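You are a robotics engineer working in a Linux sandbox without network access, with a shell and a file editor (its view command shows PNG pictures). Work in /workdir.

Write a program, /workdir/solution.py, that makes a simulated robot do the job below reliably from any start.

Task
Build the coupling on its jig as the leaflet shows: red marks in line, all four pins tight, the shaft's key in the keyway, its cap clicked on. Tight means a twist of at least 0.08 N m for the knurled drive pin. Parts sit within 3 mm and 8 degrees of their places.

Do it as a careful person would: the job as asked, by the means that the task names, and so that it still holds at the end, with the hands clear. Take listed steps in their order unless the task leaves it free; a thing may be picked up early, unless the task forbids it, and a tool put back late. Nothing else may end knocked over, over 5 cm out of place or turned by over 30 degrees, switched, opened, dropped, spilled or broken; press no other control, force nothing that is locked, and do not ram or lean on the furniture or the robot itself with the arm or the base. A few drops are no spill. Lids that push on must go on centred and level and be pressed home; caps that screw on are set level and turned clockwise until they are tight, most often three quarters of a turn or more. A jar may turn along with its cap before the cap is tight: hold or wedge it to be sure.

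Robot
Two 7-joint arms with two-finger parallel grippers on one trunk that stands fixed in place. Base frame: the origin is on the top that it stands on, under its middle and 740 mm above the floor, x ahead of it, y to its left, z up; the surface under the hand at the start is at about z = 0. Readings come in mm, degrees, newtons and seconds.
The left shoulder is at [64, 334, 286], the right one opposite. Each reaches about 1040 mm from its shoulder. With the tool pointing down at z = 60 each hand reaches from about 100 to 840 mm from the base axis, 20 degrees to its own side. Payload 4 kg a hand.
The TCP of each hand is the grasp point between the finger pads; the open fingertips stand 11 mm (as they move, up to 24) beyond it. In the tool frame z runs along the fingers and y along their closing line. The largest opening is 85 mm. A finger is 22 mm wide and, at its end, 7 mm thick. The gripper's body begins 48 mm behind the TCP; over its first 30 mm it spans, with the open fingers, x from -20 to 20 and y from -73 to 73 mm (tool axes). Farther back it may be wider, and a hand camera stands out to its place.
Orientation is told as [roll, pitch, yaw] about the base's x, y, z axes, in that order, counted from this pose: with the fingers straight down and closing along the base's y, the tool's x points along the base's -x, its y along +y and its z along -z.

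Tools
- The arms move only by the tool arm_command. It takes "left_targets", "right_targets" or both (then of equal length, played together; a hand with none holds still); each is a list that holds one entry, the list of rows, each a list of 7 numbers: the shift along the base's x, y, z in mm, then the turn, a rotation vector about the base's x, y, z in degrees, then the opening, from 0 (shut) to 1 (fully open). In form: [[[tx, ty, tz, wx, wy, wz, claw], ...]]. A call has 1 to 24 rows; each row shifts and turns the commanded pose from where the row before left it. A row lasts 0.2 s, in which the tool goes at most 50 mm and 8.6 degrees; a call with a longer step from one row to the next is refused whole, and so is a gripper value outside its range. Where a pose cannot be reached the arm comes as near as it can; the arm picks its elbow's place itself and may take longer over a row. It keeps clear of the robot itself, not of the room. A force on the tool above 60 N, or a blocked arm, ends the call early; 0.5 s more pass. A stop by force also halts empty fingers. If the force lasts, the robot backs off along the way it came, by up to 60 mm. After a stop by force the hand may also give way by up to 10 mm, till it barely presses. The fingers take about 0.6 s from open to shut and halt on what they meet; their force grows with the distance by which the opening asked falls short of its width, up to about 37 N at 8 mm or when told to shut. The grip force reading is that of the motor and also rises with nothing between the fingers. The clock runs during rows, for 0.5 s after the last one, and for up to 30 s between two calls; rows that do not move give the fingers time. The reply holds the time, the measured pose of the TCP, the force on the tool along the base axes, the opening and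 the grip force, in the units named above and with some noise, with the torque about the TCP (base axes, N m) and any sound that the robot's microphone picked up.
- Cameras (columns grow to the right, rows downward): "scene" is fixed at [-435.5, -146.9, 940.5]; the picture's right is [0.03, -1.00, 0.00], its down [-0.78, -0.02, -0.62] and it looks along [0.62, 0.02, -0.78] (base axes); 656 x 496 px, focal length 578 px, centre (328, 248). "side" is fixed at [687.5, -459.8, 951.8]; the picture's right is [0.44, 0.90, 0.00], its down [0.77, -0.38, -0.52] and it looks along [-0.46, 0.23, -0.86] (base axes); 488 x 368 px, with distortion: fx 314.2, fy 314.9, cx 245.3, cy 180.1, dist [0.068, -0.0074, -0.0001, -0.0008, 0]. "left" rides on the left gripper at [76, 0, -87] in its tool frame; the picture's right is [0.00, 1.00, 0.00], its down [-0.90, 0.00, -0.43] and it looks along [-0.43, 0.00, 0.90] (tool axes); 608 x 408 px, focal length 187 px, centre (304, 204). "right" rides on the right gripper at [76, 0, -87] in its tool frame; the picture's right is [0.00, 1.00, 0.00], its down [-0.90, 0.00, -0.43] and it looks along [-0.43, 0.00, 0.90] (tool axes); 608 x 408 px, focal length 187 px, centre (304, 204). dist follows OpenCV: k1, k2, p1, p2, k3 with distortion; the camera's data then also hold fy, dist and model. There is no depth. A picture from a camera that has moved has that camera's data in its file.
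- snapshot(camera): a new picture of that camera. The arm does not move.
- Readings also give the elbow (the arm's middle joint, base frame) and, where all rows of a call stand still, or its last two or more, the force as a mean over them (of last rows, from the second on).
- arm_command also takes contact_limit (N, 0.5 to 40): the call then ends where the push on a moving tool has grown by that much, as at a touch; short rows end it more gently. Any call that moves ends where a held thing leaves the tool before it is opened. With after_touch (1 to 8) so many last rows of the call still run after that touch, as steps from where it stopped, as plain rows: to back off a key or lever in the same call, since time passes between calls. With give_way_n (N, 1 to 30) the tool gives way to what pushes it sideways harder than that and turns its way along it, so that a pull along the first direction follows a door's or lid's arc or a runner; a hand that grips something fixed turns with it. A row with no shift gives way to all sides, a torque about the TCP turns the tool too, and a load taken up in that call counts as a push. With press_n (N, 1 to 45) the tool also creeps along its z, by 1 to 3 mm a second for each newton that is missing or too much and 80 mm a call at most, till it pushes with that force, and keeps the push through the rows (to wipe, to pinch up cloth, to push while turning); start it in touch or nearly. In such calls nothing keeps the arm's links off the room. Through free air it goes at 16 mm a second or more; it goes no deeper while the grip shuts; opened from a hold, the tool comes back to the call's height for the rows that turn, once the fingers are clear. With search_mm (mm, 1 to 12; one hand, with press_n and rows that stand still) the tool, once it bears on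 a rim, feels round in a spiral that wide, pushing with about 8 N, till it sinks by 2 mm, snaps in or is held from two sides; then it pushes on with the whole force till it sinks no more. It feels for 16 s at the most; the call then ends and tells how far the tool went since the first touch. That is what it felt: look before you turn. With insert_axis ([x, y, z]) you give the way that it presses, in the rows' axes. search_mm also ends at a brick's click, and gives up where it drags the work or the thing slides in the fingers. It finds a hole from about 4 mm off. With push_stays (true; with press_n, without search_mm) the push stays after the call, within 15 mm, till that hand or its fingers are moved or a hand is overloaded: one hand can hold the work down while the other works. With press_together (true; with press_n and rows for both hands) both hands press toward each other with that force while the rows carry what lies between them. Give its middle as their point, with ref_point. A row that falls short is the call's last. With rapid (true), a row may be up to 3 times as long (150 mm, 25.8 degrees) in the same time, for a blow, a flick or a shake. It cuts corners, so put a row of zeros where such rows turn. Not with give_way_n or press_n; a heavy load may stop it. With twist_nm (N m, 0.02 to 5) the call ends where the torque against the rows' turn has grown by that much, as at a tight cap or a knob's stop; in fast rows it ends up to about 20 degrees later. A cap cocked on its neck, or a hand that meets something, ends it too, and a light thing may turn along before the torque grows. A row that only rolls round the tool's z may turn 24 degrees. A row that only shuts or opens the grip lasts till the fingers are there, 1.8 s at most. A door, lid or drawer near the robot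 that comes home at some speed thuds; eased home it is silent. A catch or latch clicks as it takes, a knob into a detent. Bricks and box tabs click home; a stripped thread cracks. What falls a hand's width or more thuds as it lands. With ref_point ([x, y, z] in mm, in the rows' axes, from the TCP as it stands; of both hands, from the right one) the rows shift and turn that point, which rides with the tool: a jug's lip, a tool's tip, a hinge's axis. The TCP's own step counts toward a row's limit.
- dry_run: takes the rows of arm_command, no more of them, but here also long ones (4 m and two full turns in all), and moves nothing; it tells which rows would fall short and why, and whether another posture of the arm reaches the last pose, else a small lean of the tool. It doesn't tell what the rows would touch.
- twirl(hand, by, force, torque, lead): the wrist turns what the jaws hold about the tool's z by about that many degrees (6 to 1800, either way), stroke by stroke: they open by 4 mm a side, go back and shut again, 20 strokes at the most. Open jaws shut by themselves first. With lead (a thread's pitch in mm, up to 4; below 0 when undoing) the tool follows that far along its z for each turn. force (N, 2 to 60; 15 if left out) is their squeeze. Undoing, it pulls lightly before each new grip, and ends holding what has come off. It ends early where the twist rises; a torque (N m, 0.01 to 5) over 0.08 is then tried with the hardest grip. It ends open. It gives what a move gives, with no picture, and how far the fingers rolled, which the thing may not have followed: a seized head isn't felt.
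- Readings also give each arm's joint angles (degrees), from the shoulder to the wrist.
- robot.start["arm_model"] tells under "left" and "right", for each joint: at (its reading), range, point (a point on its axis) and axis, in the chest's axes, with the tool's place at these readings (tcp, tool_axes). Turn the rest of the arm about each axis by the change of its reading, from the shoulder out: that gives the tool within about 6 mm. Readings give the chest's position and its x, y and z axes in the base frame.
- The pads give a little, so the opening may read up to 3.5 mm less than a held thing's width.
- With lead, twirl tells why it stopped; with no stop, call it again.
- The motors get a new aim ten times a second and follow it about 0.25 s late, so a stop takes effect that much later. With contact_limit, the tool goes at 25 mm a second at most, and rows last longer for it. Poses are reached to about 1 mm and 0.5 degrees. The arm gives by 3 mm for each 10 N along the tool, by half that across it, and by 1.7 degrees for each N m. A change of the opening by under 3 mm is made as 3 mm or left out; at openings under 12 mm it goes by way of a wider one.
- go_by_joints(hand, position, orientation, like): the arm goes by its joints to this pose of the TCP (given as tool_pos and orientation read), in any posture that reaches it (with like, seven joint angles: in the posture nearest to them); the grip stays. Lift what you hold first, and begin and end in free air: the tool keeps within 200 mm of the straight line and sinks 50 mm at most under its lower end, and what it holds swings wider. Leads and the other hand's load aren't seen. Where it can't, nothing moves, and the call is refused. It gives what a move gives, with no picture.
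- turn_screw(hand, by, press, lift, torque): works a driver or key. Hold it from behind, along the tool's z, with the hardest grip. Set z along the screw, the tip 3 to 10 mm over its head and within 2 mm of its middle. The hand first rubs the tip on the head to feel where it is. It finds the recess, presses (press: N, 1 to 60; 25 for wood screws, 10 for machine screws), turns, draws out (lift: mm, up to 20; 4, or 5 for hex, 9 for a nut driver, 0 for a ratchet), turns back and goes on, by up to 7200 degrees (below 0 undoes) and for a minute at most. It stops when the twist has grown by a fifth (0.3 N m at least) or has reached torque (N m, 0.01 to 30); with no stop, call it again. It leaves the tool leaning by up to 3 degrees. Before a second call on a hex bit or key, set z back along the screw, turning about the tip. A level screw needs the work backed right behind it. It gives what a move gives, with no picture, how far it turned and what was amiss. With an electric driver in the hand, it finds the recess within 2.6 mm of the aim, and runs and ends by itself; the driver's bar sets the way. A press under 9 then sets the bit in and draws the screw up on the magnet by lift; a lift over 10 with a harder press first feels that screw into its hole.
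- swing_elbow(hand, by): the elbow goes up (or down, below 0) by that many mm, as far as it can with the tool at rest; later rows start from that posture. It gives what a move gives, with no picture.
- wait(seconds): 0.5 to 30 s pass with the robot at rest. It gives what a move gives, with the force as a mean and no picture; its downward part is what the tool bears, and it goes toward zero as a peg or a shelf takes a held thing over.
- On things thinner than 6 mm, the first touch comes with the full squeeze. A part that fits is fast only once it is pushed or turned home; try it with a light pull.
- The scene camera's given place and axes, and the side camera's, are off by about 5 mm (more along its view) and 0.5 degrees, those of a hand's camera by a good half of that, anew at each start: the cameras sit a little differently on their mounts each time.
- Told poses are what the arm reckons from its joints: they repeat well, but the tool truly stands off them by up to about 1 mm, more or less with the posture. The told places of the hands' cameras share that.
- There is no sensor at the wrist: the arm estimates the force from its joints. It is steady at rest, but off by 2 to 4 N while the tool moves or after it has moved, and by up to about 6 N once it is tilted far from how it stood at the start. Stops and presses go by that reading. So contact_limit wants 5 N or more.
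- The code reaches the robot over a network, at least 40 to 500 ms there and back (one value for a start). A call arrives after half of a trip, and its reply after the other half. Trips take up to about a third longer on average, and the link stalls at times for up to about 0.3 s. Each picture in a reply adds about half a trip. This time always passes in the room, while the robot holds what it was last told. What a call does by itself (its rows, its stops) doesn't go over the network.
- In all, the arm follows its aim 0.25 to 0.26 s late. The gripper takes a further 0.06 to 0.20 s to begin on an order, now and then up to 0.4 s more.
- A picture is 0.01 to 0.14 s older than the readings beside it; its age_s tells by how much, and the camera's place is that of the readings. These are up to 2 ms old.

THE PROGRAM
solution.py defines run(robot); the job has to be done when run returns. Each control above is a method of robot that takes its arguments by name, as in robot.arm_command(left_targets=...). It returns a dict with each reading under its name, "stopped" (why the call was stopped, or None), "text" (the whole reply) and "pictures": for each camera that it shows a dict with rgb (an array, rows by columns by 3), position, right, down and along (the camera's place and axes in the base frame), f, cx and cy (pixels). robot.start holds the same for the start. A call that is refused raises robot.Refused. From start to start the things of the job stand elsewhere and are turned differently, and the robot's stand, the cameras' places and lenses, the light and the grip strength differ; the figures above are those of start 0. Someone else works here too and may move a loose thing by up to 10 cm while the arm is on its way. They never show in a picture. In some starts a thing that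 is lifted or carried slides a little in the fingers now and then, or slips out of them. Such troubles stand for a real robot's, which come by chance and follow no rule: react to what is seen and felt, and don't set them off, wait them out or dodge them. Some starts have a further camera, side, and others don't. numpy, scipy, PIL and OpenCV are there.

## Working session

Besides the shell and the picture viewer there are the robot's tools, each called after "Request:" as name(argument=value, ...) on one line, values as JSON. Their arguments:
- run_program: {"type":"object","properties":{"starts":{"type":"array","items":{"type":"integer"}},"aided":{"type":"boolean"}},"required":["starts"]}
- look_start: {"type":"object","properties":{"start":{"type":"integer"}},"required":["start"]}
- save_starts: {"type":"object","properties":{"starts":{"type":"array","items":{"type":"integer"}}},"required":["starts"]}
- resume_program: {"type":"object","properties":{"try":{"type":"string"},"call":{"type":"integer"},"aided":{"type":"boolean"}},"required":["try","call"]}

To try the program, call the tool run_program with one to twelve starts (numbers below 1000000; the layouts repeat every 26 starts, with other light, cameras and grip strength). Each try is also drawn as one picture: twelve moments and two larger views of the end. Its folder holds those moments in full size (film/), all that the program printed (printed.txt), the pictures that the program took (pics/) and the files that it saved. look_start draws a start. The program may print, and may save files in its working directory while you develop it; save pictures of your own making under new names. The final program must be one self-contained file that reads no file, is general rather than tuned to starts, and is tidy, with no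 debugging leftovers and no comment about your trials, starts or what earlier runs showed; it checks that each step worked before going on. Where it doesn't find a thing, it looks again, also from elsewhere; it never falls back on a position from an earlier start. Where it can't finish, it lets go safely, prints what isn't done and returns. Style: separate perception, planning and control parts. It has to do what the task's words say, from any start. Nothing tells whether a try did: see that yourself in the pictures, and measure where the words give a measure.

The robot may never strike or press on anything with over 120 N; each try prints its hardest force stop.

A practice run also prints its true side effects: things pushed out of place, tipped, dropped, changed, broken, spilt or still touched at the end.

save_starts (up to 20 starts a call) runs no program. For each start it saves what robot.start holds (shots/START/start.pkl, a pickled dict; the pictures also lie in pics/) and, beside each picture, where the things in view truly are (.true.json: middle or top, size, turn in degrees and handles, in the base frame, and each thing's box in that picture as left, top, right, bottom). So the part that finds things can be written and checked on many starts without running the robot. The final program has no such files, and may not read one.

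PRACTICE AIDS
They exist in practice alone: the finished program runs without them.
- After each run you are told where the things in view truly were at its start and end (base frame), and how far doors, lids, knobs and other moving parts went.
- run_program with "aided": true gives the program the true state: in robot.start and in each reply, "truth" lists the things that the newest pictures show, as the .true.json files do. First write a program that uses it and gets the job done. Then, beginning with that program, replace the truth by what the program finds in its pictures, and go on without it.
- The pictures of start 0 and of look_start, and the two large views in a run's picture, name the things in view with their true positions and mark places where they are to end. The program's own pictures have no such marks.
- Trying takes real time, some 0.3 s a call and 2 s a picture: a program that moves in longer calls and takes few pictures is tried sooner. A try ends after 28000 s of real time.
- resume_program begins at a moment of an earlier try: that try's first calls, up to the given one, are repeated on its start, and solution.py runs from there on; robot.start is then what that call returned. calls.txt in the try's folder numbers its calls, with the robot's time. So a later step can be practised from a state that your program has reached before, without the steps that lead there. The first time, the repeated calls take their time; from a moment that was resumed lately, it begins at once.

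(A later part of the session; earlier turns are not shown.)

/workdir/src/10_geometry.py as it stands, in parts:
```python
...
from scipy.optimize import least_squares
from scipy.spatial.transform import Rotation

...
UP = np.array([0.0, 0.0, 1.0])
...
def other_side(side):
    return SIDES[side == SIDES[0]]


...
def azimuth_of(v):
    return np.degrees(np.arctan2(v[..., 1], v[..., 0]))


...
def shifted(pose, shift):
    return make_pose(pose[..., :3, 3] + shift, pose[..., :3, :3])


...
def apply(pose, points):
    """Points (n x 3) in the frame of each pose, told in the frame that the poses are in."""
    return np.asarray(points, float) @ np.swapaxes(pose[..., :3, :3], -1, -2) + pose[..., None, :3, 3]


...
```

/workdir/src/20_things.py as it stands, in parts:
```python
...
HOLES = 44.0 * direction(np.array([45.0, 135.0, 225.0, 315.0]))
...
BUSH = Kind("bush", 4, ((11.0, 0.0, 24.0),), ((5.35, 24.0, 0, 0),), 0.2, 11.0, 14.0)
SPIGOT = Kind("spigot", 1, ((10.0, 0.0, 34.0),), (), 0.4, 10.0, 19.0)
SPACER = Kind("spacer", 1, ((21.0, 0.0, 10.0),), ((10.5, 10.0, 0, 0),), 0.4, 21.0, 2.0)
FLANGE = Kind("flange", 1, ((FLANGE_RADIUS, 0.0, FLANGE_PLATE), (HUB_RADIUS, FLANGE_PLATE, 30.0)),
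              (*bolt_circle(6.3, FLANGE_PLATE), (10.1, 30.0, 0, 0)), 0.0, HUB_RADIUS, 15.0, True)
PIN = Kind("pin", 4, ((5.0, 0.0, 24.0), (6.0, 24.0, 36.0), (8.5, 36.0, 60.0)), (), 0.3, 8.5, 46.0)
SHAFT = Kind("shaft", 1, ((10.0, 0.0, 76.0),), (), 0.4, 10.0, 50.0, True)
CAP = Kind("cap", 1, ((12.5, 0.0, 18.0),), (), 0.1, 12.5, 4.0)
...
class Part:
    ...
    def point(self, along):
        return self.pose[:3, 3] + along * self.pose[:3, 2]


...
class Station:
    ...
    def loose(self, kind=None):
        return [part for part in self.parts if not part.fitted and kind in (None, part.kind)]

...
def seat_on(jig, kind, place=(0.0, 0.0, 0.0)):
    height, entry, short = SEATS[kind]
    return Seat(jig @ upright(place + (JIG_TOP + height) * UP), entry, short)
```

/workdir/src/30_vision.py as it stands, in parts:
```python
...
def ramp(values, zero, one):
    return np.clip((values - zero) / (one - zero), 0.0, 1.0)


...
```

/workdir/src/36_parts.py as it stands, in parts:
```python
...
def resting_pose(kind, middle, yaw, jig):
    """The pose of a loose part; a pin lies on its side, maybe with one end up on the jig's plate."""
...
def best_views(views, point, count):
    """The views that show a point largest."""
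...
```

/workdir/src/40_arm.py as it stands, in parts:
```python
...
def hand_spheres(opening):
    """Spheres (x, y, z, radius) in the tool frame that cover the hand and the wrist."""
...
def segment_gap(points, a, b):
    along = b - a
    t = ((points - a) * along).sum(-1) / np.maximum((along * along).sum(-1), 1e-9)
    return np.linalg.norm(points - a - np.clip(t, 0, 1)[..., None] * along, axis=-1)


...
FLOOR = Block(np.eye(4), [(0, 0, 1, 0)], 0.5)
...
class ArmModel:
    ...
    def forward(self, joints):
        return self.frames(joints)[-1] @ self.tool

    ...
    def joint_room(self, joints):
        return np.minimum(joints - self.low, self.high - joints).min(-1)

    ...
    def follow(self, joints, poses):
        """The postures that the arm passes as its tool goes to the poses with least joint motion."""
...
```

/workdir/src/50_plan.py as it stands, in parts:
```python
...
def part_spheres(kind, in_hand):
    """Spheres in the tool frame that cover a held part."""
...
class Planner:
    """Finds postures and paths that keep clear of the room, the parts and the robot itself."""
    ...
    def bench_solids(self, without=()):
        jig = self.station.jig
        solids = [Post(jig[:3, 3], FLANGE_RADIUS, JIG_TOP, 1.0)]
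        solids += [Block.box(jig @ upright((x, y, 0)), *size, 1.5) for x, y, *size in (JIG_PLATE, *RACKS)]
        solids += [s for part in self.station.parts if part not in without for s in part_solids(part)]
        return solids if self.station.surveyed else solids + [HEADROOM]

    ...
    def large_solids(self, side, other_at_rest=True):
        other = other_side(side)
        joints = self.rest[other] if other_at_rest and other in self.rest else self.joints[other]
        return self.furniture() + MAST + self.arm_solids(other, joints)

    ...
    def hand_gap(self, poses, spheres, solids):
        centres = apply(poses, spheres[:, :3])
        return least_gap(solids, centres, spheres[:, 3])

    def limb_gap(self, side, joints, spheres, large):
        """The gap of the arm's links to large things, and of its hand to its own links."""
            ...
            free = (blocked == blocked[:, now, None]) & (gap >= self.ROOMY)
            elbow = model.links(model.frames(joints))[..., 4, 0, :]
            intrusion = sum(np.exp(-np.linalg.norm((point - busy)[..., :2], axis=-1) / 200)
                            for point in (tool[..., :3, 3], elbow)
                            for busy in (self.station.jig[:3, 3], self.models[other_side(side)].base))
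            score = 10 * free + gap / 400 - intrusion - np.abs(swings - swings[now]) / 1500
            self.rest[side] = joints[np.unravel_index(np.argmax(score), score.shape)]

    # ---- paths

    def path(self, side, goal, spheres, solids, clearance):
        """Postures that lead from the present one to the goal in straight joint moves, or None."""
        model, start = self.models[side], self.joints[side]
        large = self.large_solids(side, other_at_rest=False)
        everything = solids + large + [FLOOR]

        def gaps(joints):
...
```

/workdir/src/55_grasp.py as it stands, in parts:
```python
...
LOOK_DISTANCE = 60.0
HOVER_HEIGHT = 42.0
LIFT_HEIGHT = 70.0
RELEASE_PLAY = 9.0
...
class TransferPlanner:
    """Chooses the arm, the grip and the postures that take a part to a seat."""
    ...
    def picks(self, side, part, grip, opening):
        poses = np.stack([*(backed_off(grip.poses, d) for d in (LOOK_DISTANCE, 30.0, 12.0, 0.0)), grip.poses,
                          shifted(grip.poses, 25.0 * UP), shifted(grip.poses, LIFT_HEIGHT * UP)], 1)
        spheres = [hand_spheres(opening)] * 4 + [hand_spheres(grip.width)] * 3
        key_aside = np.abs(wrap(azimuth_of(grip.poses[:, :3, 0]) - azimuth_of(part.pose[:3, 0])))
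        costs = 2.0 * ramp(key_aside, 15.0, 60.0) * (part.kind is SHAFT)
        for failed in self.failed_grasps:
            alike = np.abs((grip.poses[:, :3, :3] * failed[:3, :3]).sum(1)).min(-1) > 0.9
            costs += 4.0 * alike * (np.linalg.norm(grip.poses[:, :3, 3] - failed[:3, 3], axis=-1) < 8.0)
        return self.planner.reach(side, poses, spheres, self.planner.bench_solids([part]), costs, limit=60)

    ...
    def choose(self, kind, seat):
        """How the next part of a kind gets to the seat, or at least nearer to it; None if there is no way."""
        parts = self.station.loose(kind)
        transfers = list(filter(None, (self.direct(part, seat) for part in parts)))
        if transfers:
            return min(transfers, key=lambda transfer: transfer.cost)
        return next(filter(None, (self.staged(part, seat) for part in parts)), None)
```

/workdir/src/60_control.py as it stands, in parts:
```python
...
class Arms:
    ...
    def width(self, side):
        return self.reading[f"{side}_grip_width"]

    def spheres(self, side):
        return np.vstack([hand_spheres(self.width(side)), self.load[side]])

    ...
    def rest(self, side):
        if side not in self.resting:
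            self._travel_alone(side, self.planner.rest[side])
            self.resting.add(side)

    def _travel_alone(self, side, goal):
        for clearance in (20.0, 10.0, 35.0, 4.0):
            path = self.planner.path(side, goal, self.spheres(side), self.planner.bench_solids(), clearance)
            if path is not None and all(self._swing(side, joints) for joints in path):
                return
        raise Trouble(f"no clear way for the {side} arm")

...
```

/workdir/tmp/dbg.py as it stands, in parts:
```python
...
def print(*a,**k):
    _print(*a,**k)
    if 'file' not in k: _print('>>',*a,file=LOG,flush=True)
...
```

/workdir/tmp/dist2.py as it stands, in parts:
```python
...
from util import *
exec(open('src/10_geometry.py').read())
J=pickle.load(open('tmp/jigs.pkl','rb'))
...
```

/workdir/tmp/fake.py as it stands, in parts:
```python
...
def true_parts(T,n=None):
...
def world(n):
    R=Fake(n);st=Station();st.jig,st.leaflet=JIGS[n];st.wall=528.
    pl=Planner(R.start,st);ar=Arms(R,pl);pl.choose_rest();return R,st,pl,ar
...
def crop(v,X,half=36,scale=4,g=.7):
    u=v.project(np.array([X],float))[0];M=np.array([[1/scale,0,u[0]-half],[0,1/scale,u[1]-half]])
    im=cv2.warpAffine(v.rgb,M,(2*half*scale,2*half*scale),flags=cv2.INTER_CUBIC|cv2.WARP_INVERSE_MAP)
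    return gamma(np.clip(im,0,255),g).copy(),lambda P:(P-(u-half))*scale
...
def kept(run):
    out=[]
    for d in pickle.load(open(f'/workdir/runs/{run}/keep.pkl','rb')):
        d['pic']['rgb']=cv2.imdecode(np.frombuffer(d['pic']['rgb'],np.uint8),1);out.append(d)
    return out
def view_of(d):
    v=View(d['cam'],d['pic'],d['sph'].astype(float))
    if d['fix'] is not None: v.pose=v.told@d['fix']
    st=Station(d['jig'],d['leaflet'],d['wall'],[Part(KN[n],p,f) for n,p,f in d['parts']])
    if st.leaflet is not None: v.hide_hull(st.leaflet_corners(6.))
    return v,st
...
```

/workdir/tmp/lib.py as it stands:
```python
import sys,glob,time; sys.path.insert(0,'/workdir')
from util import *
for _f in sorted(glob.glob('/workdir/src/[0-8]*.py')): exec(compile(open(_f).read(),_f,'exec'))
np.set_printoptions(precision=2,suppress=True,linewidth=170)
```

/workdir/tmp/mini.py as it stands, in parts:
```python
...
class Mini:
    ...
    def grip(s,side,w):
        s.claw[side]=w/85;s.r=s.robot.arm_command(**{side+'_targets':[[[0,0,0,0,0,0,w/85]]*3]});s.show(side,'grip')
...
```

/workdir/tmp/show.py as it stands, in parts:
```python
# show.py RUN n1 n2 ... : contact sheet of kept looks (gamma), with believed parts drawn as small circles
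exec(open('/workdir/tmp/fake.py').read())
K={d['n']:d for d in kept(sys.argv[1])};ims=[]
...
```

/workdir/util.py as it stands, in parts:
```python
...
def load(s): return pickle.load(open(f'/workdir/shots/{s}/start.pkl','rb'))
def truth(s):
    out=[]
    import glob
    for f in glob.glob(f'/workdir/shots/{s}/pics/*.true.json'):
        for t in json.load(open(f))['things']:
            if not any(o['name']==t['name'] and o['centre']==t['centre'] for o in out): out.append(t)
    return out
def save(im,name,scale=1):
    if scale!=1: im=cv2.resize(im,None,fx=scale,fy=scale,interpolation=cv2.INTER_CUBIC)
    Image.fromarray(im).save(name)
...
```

View /workdir/tmp/a.png

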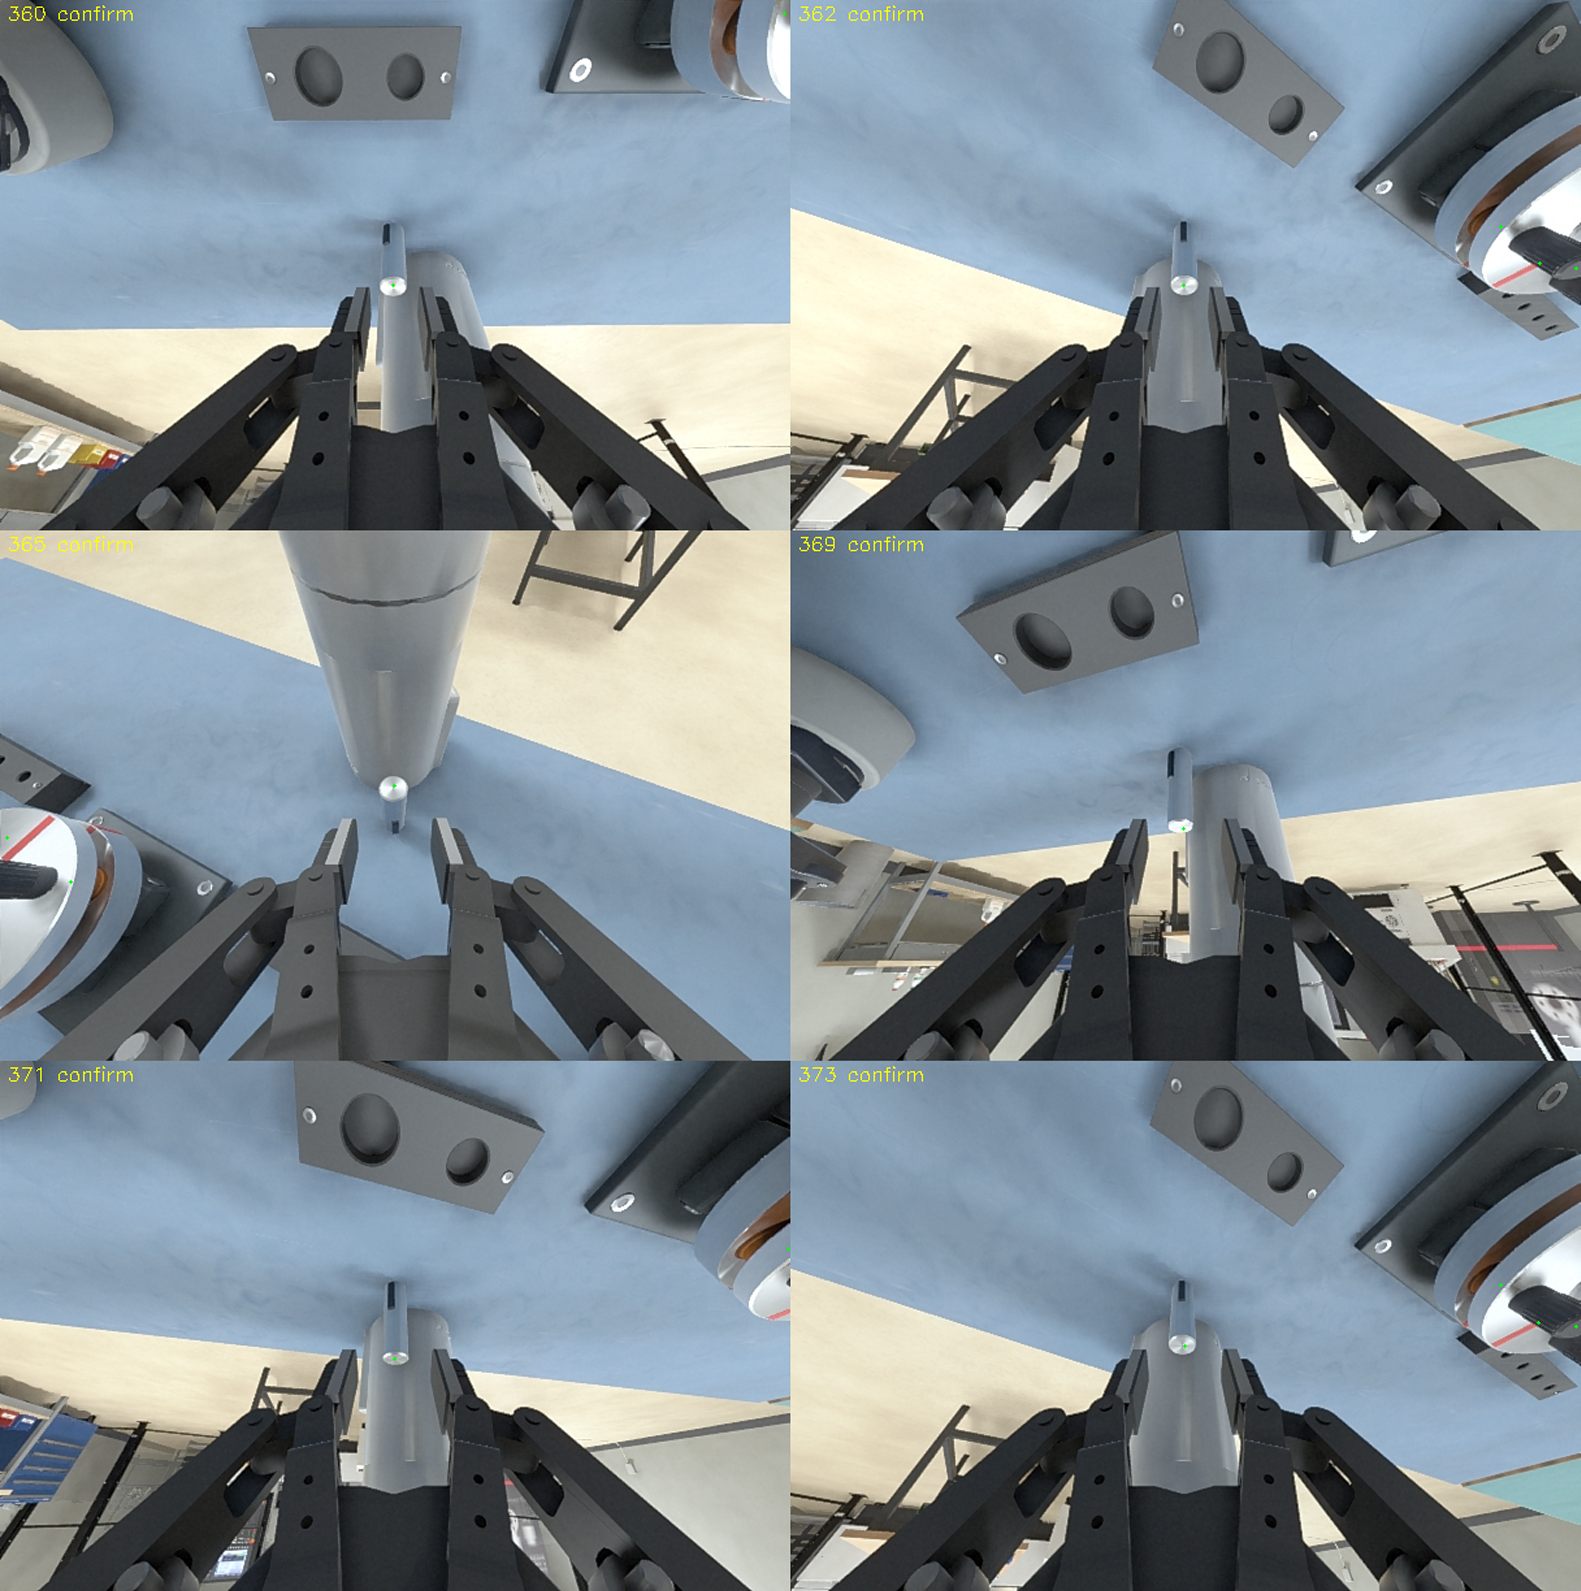

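```bash
cd /workdir && cat > tmp/crops.py <<'E'
# crops.py RUN x y z from_call [count] [half]: crops round a point in the looks that see it best
exec(open('/workdir/tmp/fake.py').read())
def crops(run,X,n0,count=6,half=30,n1=10**6,scale=4):
    V=[]
    for d in kept(run):
        if n0<=d['n']<=n1: v,st=view_of(d);v.n=d['n'];V.append(v)
    ims=[]
    for v in best_views(V,np.array(X,float),count):
        im,_=crop(v,X,half,scale);cv2.putText(im,str(v.n),(5,15),0,.5,(255,255,0),1);ims.append(im)
    while len(ims)<count: ims.append(ims[0]*0)
    return np.hstack(ims)
if __name__=='__main__' and len(sys.argv)>2:
    a=sys.argv;save(crops(a[1],[float(x) for x in a[2:5]],*[int(x) for x in a[5:]]),'tmp/a.png')
E
python3 - <<'E'
import sys;sys.argv=['x']
exec(open('/workdir/tmp/crops.py').read())
save(np.vstack([crops('018_start4',(124,-275,9),485,5),crops('018_start10',(264,-193,70),84,5)]),'tmp/a.png')
for r,n in(('018_start4','shaft'),('018_start10','bush')): print([t for t in kept(r)[-1]['truth'] if n in t['name']][:1])
E
sed -n 530,546p runs/018_start4/log.txt | cut -c1-200
```

```text
[{'name': 'keyed shaft', 'centre': [124.0, -275.0, 9.0], 'size': [20.0, 23.0, 76.0], 'yaw': 54.0, 'tilt': 90, 'foot_top_z': [-6.0, 24.0]}]
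[{'name': 'buffer bush', 'centre': [264.0, -193.0, 70.0], 'size': [22.0, 22.0, 24.0], 'yaw': -123.0, 'tilt': 63, 'foot_top_z': [53.0, 87.0]}]
>> put in the shaft: the shaft did not go in
   461 1543.5 <genexpr> go_by l  [150.6, -206.2, 135.3] [-0.6, -3.3, -2.5] 29.2 
   462 look left confirm
TRANSFER shaft [ 116.4 -216.1   37.9] left  -12 -12 20.0 40.0 3.5 [  76.4   37.4    0.    88.2  -14.2   50.3 -105.7] [76.6 46.3  0.  53.4 10.4 86.7 57.5]
   463 1547.5 set_opening arm_c l  [150.2, -206.3, 134.8] [-0.7, -2.9, -2.6] 40.0 
   464 1549.9 <genexpr> go_by l  [128.3, -206.8, 134.8] [0.3, -1.4, -2.2] 40.0 
   465 look left confirm
   466 1552.0 <genexpr> go_by l  [144.9, -196.3, 135.4] [-1.5, -2.9, -3.4] 40.0 
   467 look left confirm
   468 1555.9 <genexpr> go_by l  [159.2, -215.5, 135.0] [-0.2, -2.6, -1.0] 40.0 
   469 look left confirm
TRANSFER shaft [ 128.8 -212.5   37.9] left  0 0 20.0 40.0 0.8 [ 82.7  41.    0.   79.5   0.   59.5 -92.3] [70.9 41.1  0.  62.7  0.2 76.3 94.3]
   470 1558.5 set_opening arm_c l  [159.0, -215.8, 134.8] [-0.3, -2.5, -1.0] 40.0 
   471 1560.8 <genexpr> go_by l  [128.4, -213.0, 135.0] [-1.5, -1.5, -2.0] 40.0 
   472 look left confirm
   473 1563.6 <genexpr> go_by l  [156.1, -204.9, 134.5] [-0.6, -1.7, -2.2] 40.0 
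   474 look left confirm
```

View /workdir/tmp/a.png

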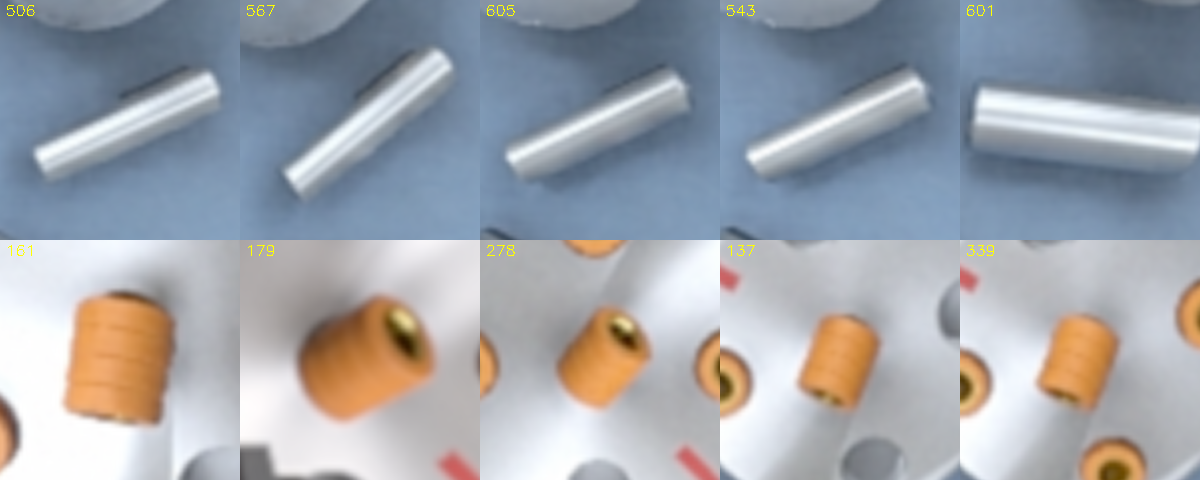

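```bash
cd /workdir && cp -r src src_018 && python3 - <<'E'
import re
s=open('src/50_plan.py').read()
i=s.index('    # ---- paths')
open('src/50_plan.py','w').write(s[:i].rstrip()+'\n')
s=open('src/10_geometry.py').read()
s=s.replace("from scipy.spatial","from scipy.sparse.csgraph import dijkstra\nfrom scipy.spatial")
open('src/10_geometry.py','w').write(s)
E
cat > src/52_path.py <<'E'


class PathSearch:
    """Finds straight joint moves that lead an arm to a posture. A load is kept low and away from the jig where that can be done."""

    STOP_COST = 20.0  # a stop on the way counts as so many degrees of joint motion
    LEG_HEIGHTS = (14.0, 14.0, 14.0, 25.0, 42.0, 60.0, 80.0, 105.0)

    def __init__(self, planner, side, goal, hand, load, clearance):
        self.planner, self.side, self.model = planner, side, planner.models[side]
        self.ends = np.array([planner.joints[side], goal])
        self.load, self.spheres, self.clearance = load, np.vstack([hand, load]), clearance
        self.large = planner.large_solids(side, other_at_rest=False)
        self.solids = planner.bench_solids() + self.large + [FLOOR]
        self.end_tools = self.model.forward(self.ends)
        self.end_gaps = np.minimum(self._gaps(self.ends, self.end_tools), 10.0)

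    def find(self):
        """The postures to go to in turn, or None."""
        if not len(self.load) and np.isfinite(self._leg_costs(self.ends[:1], self.ends[1:])[0]):
            return self._in_short_legs(self.ends)
        nodes = self.ends
        for spread in (12.0, 25.0, 45.0):
            vias = [self._scattered(spread), *map(self._withdrawn, self.ends)]
            vias = np.vstack(vias + [self._lowered(4.0 * spread)] if len(self.load) else vias)
            vias = vias[(self.model.joint_room(vias) > 6) & (np.abs(vias[:, 5]) > 12) & (vias[:, 3] > 15)]
            nodes = np.vstack([nodes, vias[self._clear(vias)]])
            route = self._cheapest_route(nodes)
            if route is not None:
                return self._in_short_legs(route)
        return None

    def _gaps(self, joints, tools):
        gaps = np.minimum(self.planner.hand_gap(tools, self.spheres, self.solids),
                          self.planner.limb_gap(self.side, joints, self.spheres, self.large))
        return np.where(tools[..., 2, 2] < -0.05, gaps, -1.0)

    def _clear(self, joints):
        """Whether postures keep the clearance; near its ends a path needs no more than these have."""
        tools = self.model.forward(joints)
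        away = np.linalg.norm(tools[..., None, :3, 3] - self.end_tools[:, :3, 3], axis=-1)
        return self._gaps(joints, tools) >= np.minimum(self.clearance, (self.end_gaps - 3.0 + 0.12 * away).min(-1))

    def _load_place(self, tools):
        """Where the load's middle is over the bench, with the height of its lowest point."""
        centres = apply(tools, self.load[:, :3])
        return np.concatenate([centres[..., :2].mean(-2), (centres[..., 2:] - self.load[:, 3:]).min(-2)], -1)

    def _hazard(self, joints):
        """How bad it would be if the load fell from each posture; 1 for an empty hand."""
        if not len(self.load):
            return np.ones(joints.shape[:-1])
        place = self._load_place(self.model.forward(joints))
        from_jig = np.linalg.norm(place[..., :2] - self.planner.station.jig[:2, 3], axis=-1)
        return np.maximum(place[..., 2] / 15.0, 1.0) + 5.0 * ramp(from_jig, 130.0, 60.0)

    def _lengths(self, a, b):
        shifts = self.model.forward(a)[..., :3, 3] - self.model.forward(b)[..., :3, 3]
        return self.STOP_COST + np.abs(a - b).max(-1) + 0.2 * np.linalg.norm(shifts, axis=-1)

    def _leg_costs(self, a, b):
        ok = np.ones(len(a), bool)
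        steps = np.abs((b - a) * [1, 1, 1, 1, 0.6, 0.6, 0.3]).max(-1) / 1.0 + 2
        for most in (5, 15, 400):
            if ok.any():
                ok[ok] = self._clear(np.linspace(a[ok], b[ok], int(min(most, steps[ok].max())))).all(0)
        return np.where(ok, self._lengths(a, b) * self._hazard(np.linspace(a, b, 7)).mean(0), np.inf)

    def _cheapest_route(self, nodes):
        """Searches on guessed costs, and works out the true ones only for the legs that look best."""
        hazard = self._hazard(nodes)
        costs = self._lengths(nodes[:, None], nodes[None]) * (hazard[:, None] + hazard) / 2
        known = np.eye(len(nodes), dtype=bool)
        for turn in range(40):
            if turn == 39:
                costs[~known] = np.inf
            (outward, inward), (_, onward) = dijkstra(costs, indices=[0, 1], return_predecessors=True)
            if not np.isfinite(inward[0]):
                return None
            route = [0]
            while route[-1] != 1:
                route.append(onward[route[-1]])
            if known[route[:-1], route[1:]].all():
                return nodes[route]
            through = np.where(known, np.inf, outward[:, None] + costs + inward)
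            a, b = np.unravel_index(np.argsort(through, axis=None)[:60], through.shape)
            costs[a, b] = costs[b, a] = self._leg_costs(nodes[a], nodes[b])
            known[a, b] = known[b, a] = True

    def _between(self, count):
        shares = self.planner.random.choice([0.0, 0.25, 0.5, 0.75, 1.0, 1.0], (count, 1))
        return shares, self.ends[0] + shares * (self.ends[1] - self.ends[0])

    def _scattered(self, spread):
        _, joints = self._between(80)
        return joints + self.planner.random.normal(0, spread, joints.shape) * [1, 0.7, 0.7, 0.7, 0.5, 0.7, 0.5]

    def _lowered(self, spread):
        """Postures about the direct way that hold the load a little over the bench or over what stands on it."""
        random, (first, last) = self.planner.random, self._load_place(self.end_tools)
        shares, joints = self._between(500)
        places = first + np.clip(shares + random.normal(0, 0.3, shares.shape), 0, 1) * (last - first)
        places += random.normal(0, 1, places.shape) * spread * random.choice([0.1, 1.0, 1.7], shares.shape)
        places[:, 2] = random.choice([*self.LEG_HEIGHTS, first[2], last[2], last[2]], len(places))
        tools = self.model.forward(joints)
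        for share in (0.5, 1.0):
            joints, ok = self.model.follow(joints, shifted(tools, share * (places - self._load_place(tools))))
        return joints[ok]

    def _withdrawn(self, joints):
        """Postures near this one with the tool raised or the arm folded."""
        postures = [[joints[0], lean, 0, bend, 0, np.copysign(100, joints[5]), joints[6]] for lean, bend in Planner.FOLDS]
        pose = self.model.forward(joints)
        for height in (25, 50, 75, 100, 150, 200, 250, 300):
            joints, ok = self.model.follow(joints, shifted(pose, height * UP))
            postures += [joints] if ok else []
        return np.array(postures)

    def _in_short_legs(self, postures):
        """Splits legs until each keeps near its chord, as go_by_joints demands."""
        legs = []
        for a, b in zip(postures, postures[1:]):
            places = self.model.forward(np.linspace(a, b, 13))[:, :3, 3]
            sink = places[[0, -1], 2].min() - places[:, 2].min()
            if sink > 25 or segment_gap(places, places[0], places[-1]).max() > 110:
                legs += self._in_short_legs([a, (a + b) / 2, b])
            elif np.abs(b - a).max() > 0.2:
                legs.append(b)
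        return legs
E
python3 - <<'E'
s=open('/workdir/src/60_control.py').read()
s=s.replace("""        for clearance in (20.0, 10.0, 35.0, 4.0):
            path = self.planner.path(side, goal, self.spheres(side), self.planner.bench_solids(), clearance)
""","""        for clearance in (9.0, 20.0, 4.0) if len(self.load[side]) else (20.0, 10.0, 35.0, 4.0):
            path = PathSearch(self.planner, side, goal, hand_spheres(self.width(side)), self.load[side], clearance).find()
""")
open('/workdir/src/60_control.py','w').write(s)
s=open('/workdir/src/55_grasp.py').read()
s=s.replace("HOVER_HEIGHT = 42.0\nLIFT_HEIGHT = 70.0","HOVER_HEIGHT = 16.0\nLIFT_HEIGHT = 20.0")
s=s.replace("shifted(grip.poses, 25.0 * UP), shifted(grip.poses, LIFT_HEIGHT * UP)","shifted(grip.poses, LIFT_HEIGHT * UP), shifted(grip.poses, 50.0 * UP)")
open('/workdir/src/55_grasp.py','w').write(s)
E
cat tmp/t8.py
```

```text
exec(open('/workdir/tmp/fake.py').read())
def lean(T): return round(np.degrees(np.arctan2(T[2,0],-T[2,2])))
for n in (map(int,sys.argv[1:]) if sys.argv[1:] else STARTS):
    R,st,pl,ar=world(n);st.parts=true_parts(truth(n),n);st.surveyed=True;tp=TransferPlanner(pl);t=time.time();out=[];O=np.zeros(3)
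    for p in st.loose(PIN): p.pose=resting_pose(PIN,p.middle,azimuth_of(p.pose[:3,2]),st.jig)
    for kind,pos in [(BUSH,h) for h in HOLES]+[(SPIGOT,O),(SPACER,O),(FLANGE,O)]+[(PIN,h) for h in HOLES]+[(SHAFT,O),(CAP,O)]:
        seat=seat_on(st.jig,kind,pos);x=tp.choose(kind,seat);part=x.part if x else st.loose(kind)[0]
        if not x: out.append('%s:FAIL%s%s h%d'%(kind.name[:3],part.middle[:2].round(),apply(np.linalg.inv(st.jig),[part.middle])[0,:2].round(),wrap(azimuth_of(part.pose[:3,2])-azimuth_of(st.jig[:3,0]))))
        elif x.seat.on_bench: out.append('%s:STAGE-%s%d,w%d+%d(%.1f)'%(kind.name[:3],x.pick.side[0],lean(x.pick.poses[0]),x.width,x.opening-x.width,x.cost))
        elif x.cost>4.5: out.append('%s:%s%d/%d+%d(%.1f)'%(kind.name[:3],x.pick.side[0],lean(x.pick.poses[0]),lean(x.place.poses[0]),x.opening-x.width,x.cost))
        part.pose,part.fitted=shifted(seat.pose,5*UP*(kind is PIN)),True
    print(n,'%.0fs'%(time.time()-t),*out,flush=True)
```

```bash
cd /workdir && cat > tmp/t15.py <<'E'
exec(open('/workdir/tmp/fake.py').read())
for n in (map(int,sys.argv[1:]) if sys.argv[1:] else STARTS):
    R,st,pl,ar=world(n);st.parts=true_parts(truth(n),n);st.surveyed=True;tp=TransferPlanner(pl);O=np.zeros(3)
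    for p in st.loose(PIN): p.pose=resting_pose(PIN,p.middle,azimuth_of(p.pose[:3,2]),st.jig)
    for kind,pos in [(BUSH,h) for h in HOLES]+[(SPIGOT,O),(SPACER,O),(FLANGE,O)]+[(PIN,h) for h in HOLES]+[(SHAFT,O),(CAP,O)]:
        seat=seat_on(st.jig,kind,pos);x=tp.choose(kind,seat);part=x.part if x else st.loose(kind)[0]
        if x:
            side=x.pick.side;m=pl.models[side];q=x.pick.joints
            for P in x.pick.poses[1:6]: q,_=m.follow(q,P)
            pl.joints={side:q,other_side(side):pl.rest[other_side(side)]};st.parts.remove(part)
            load=part_spheres(kind,np.linalg.inv(x.pick.poses[4])@part.pose);t=time.time()
            ps=PathSearch(pl,side,x.place.joints,hand_spheres(x.width),load,9.);path=ps.find();t=time.time()-t
            if path is None: print(n,kind.name,'NO PATH',ps.end_gaps,t)
            else:
                Q=np.array([q,*path]);P=ps._load_place(m.forward(Q))
                print(n,kind.name,'%.1fs'%t,' '.join('%d/%d'%(np.linalg.norm(p[:2]-st.jig[:2,3]),p[2]) for p in P),'| dq',np.abs(np.diff(Q,axis=0)).max(-1).round().astype(int))
            st.parts.append(part)
        part.pose,part.fitted=shifted(seat.pose,5*UP*(kind is PIN)),True
E
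(python3 tmp/t15.py 0 > tmp/o1.txt 2>&1 & python3 tmp/t15.py 8 > tmp/o2.txt 2>&1; wait); cat tmp/o1.txt tmp/o2.txt
```

```text
0 bush 4.6s 234/13 134/13 148/88 44/71 | dq [18  6 12]
0 bush 3.9s 120/13 176/13 118/13 134/79 44/71 | dq [ 47 144  17  42]
0 bush 3.4s 284/13 162/14 149/13 120/71 44/71 | dq [24 23 11 14]
0 bush 3.1s 166/13 107/71 43/71 | dq [12  7]
0 spigot 6.8s 250/14 142/13 134/79 0/72 | dq [17 14 27]
0 spacer 5.4s 159/16 135/13 134/92 0/92 | dq [16 13 14]
0 flange 4.1s 467/17 464/13 223/41 163/91 0/93 | dq [35 51 37 14]
0 pin 4.1s 395/18 313/18 138/13 104/96 43/96 | dq [68 83 13  7]
0 pin 5.2s 178/18 183/13 128/13 132/96 43/96 | dq [38 74 32 11]
0 pin 2.7s 146/18 149/13 273/21 130/14 84/96 44/96 | dq [ 29   9 104  13   7]
0 pin NO PATH [ 7.53 10.  ] 19.186152458190918
0 shaft 6.6s 165/13 142/13 137/104 0/112 | dq [48 20 30]
0 cap 8.5s 251/12 206/10 135/24 43/165 0/165 | dq [14 53 15  5]
8 bush 5.6s 161/13 97/79 44/71 | dq [16 23]
8 bush 3.6s 276/13 156/13 136/71 44/71 | dq [26 19 13]
8 bush 2.5s 199/13 128/13 127/72 43/71 | dq [22 23 10]
8 bush 5.1s 332/13 205/13 117/80 44/71 | dq [28 22 32]
8 spigot 4.1s 138/13 126/13 79/104 0/72 | dq [53 10 13]
8 spacer 5.7s 164/16 151/13 65/92 0/92 | dq [15  8  6]
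8 flange 6.5s 424/17 420/13 322/16 0/93 | dq [50 44 69]
8 pin 2.8s 128/18 132/24 197/33 98/96 43/96 | dq [  1 138  10   7]
8 pin 4.8s 246/19 212/13 142/24 114/96 44/96 | dq [ 39 114  11   7]
8 pin 4.7s 176/18 175/13 162/13 151/13 94/96 43/96 | dq [36 35 39 24  5]
8 pin 1.2s 161/19 163/13 260/19 | dq [18 60]
8 shaft 3.0s 78/14 156/32 199/24 124/21 66/112 0/112 | dq [34 60 43 15 16]
8 cap 4.9s 148/12 141/52 32/165 0/165 | dq [26  9  4]
```

```bash
cd /workdir && cat > tmp/t16.py <<'E'
src=open('/workdir/tmp/t15.py').read()
src=src.replace("ps=PathSearch(","if kind is not PIN or pos[1]>0 or pos[0]<0: st.parts.append(part);part.pose,part.fitted=shifted(seat.pose,5*UP*(kind is PIN)),True;continue\n            ps=PathSearch(").replace("path=ps.find()","print(ps.ends,part.middle,x.pick.side,ps.end_tools[:,:3,3]);Q=np.linspace(*ps.ends,21);print(ps._gaps(Q,m.forward(Q)),m.forward(Q)[:,:3,3].T);path=ps.find()")
exec(src)
E
python3 tmp/t16.py 0; grep -A14 "TRANSFER pin" runs/017_start0/log.txt | tail -32 | cut -c1-170
```

```text
[[  70.48   38.36    0.84  119.2    11.43   48.53   10.73]
 [ 142.37   51.74   25.63  141.41 -144.18  -51.84   10.77]] [ 190.   -140.     13.09] right [[ 190.   -112.08   49.14]
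 [ 198.17 -185.67  155.36]]
[  7.53 -10.34 -30.5  -50.07 -67.39 -64.61 -72.54 -73.8  -73.22 -78.34 -80.71 -79.82 -75.2  -66.51 -57.26 -50.17 -32.92 -19.05  -5.57  -7.46  10.5 ] [[ 190.    154.53  123.65   97.98   77.93   63.72   55.39   52.77   55.5    63.06   74.74   89.67  106.88  125.29  143.77  161.2   176.46  188.56  196.64  200.
   198.17]
 [-112.08  -90.86  -69.75  -49.22  -29.79  -12.01    3.53   16.27   25.7    31.36   32.89   30.02   22.61   10.61   -5.92  -26.82  -51.86  -80.71 -112.96 -148.12
  -185.67]
 [  49.14   33.49   20.      8.27   -2.01  -10.97  -18.57  -24.65  -28.89  -30.89  -30.2   -26.39  -19.1    -8.06    6.79   25.35   47.29   72.06   98.95  127.05
   155.36]]
0 pin NO PATH [ 7.53 10.  ] 12.604986906051636
--
TRANSFER pin [ 138.6 -150.1    8.5] left stage 0 0 60.0 80.0 4.5 [ 80.1  38.8   0.   95.6   0.   45.7 118.3] [ 57.1  37.4   0.   96.1   0.   46.6 107.9]
   314 780.7 set_opening arm_c l  [100.6, -167.1, 229.8] [2.9, 0.2, -0.7] 80.0 
   315 784.4 <genexpr> go_by l  [142.3, -150.6, 84.4] [3.1, -1.3, -0.6] 80.0 
   316 look left confirm
   317 786.4 move arm_c l  [143.1, -151.7, 54.7] [2.2, -0.5, -0.2] 80.0 
   318 789.0 move arm_c l {'contact_limit': 7.0} [143.3, -151.5, 24.4] [1.5, -1.5, 0.5] 80.0 
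   319 791.1 set_opening arm_c l  [143.2, -152.1, 24.6] [1.6, -1.1, 0.6] 60.5 
   320 look left _probe
     in hand shut true-believed [-0.1 -0.3 -0.5] tilt 90 90 yaw 
   321 793.4 move arm_c l  [143.1, -151.0, 94.8] [1.7, -0.7, -3.2] 60.5 
   322 796.3 <genexpr> go_by l  [230.5, -80.7, 154.8] [1.7, -0.1, -3.4] 60.5 
   323 797.6 <genexpr> go_by l  [283.9, -73.1, 120.3] [0.6, -2.6, -1.7] 60.5 
   324 798.9 <genexpr> go_by l  [322.5, -76.8, 94.5] [0.4, -1.2, -2.8] 60.5 
   325 look left _probe
     in hand hover true-believed [ 0.2 -0.   0.4] tilt 90 90 yaw 
--
TRANSFER pin [317.7 -77.9   8.5] left  22 -68 17.0 37.0 3.9 [ 77.5  31.9  38.5 128.4 -83.2  29.6 104.4] [ 92.4  56.6 -24.2  85.4  76.7  97.6  33.8]
   330 811.0 set_opening arm_c l  [322.3, -76.5, 74.3] [1.8, 0.1, -1.7] 37.2 
   331 816.0 <genexpr> go_by l  [304.6, -32.2, 84.9] [2.1, -1.1, -1.2] 37.2 
   332 look left confirm
   333 818.1 move arm_c l  [307.3, -43.5, 55.8] [1.8, -1.7, 0.0] 37.2 
   334 819.5 move arm_c l  [306.0, -44.7, 57.1] [1.0, -1.4, -1.1] 37.2 
   335 822.1 move arm_c l {'contact_limit': 7.0} [309.5, -54.3, 29.0] [2.4, -2.0, 0.7] 37.2 
   336 823.6 set_opening arm_c l  [309.8, -54.0, 28.8] [1.3, -2.0, 0.6] 17.2 
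   337 look left _probe
     in hand shut true-believed [ 0.2 -0.3 -0.5] tilt 90 90 yaw 
   338 826.0 move arm_c l  [310.4, -54.4, 98.7] [2.1, -0.6, -1.1] 17.2 
   339 829.3 <genexpr> go_by l  [310.8, -55.1, 199.3] [0.9, -0.4, 0.4] 17.2 
   340 832.1 <genexpr> go_by l  [184.3, -58.9, 155.0] [1.9, -0.9, -1.6] 17.2 
   341 835.1 <genexpr> go_by l  [162.9, -128.1, 193.4] [2.8, -1.3, -1.7] 17.2 
   342 838.0 <genexpr> go_by l  [196.9, -191.3, 181.0] [3.6, 0.5, 1.3] 17.2 
```

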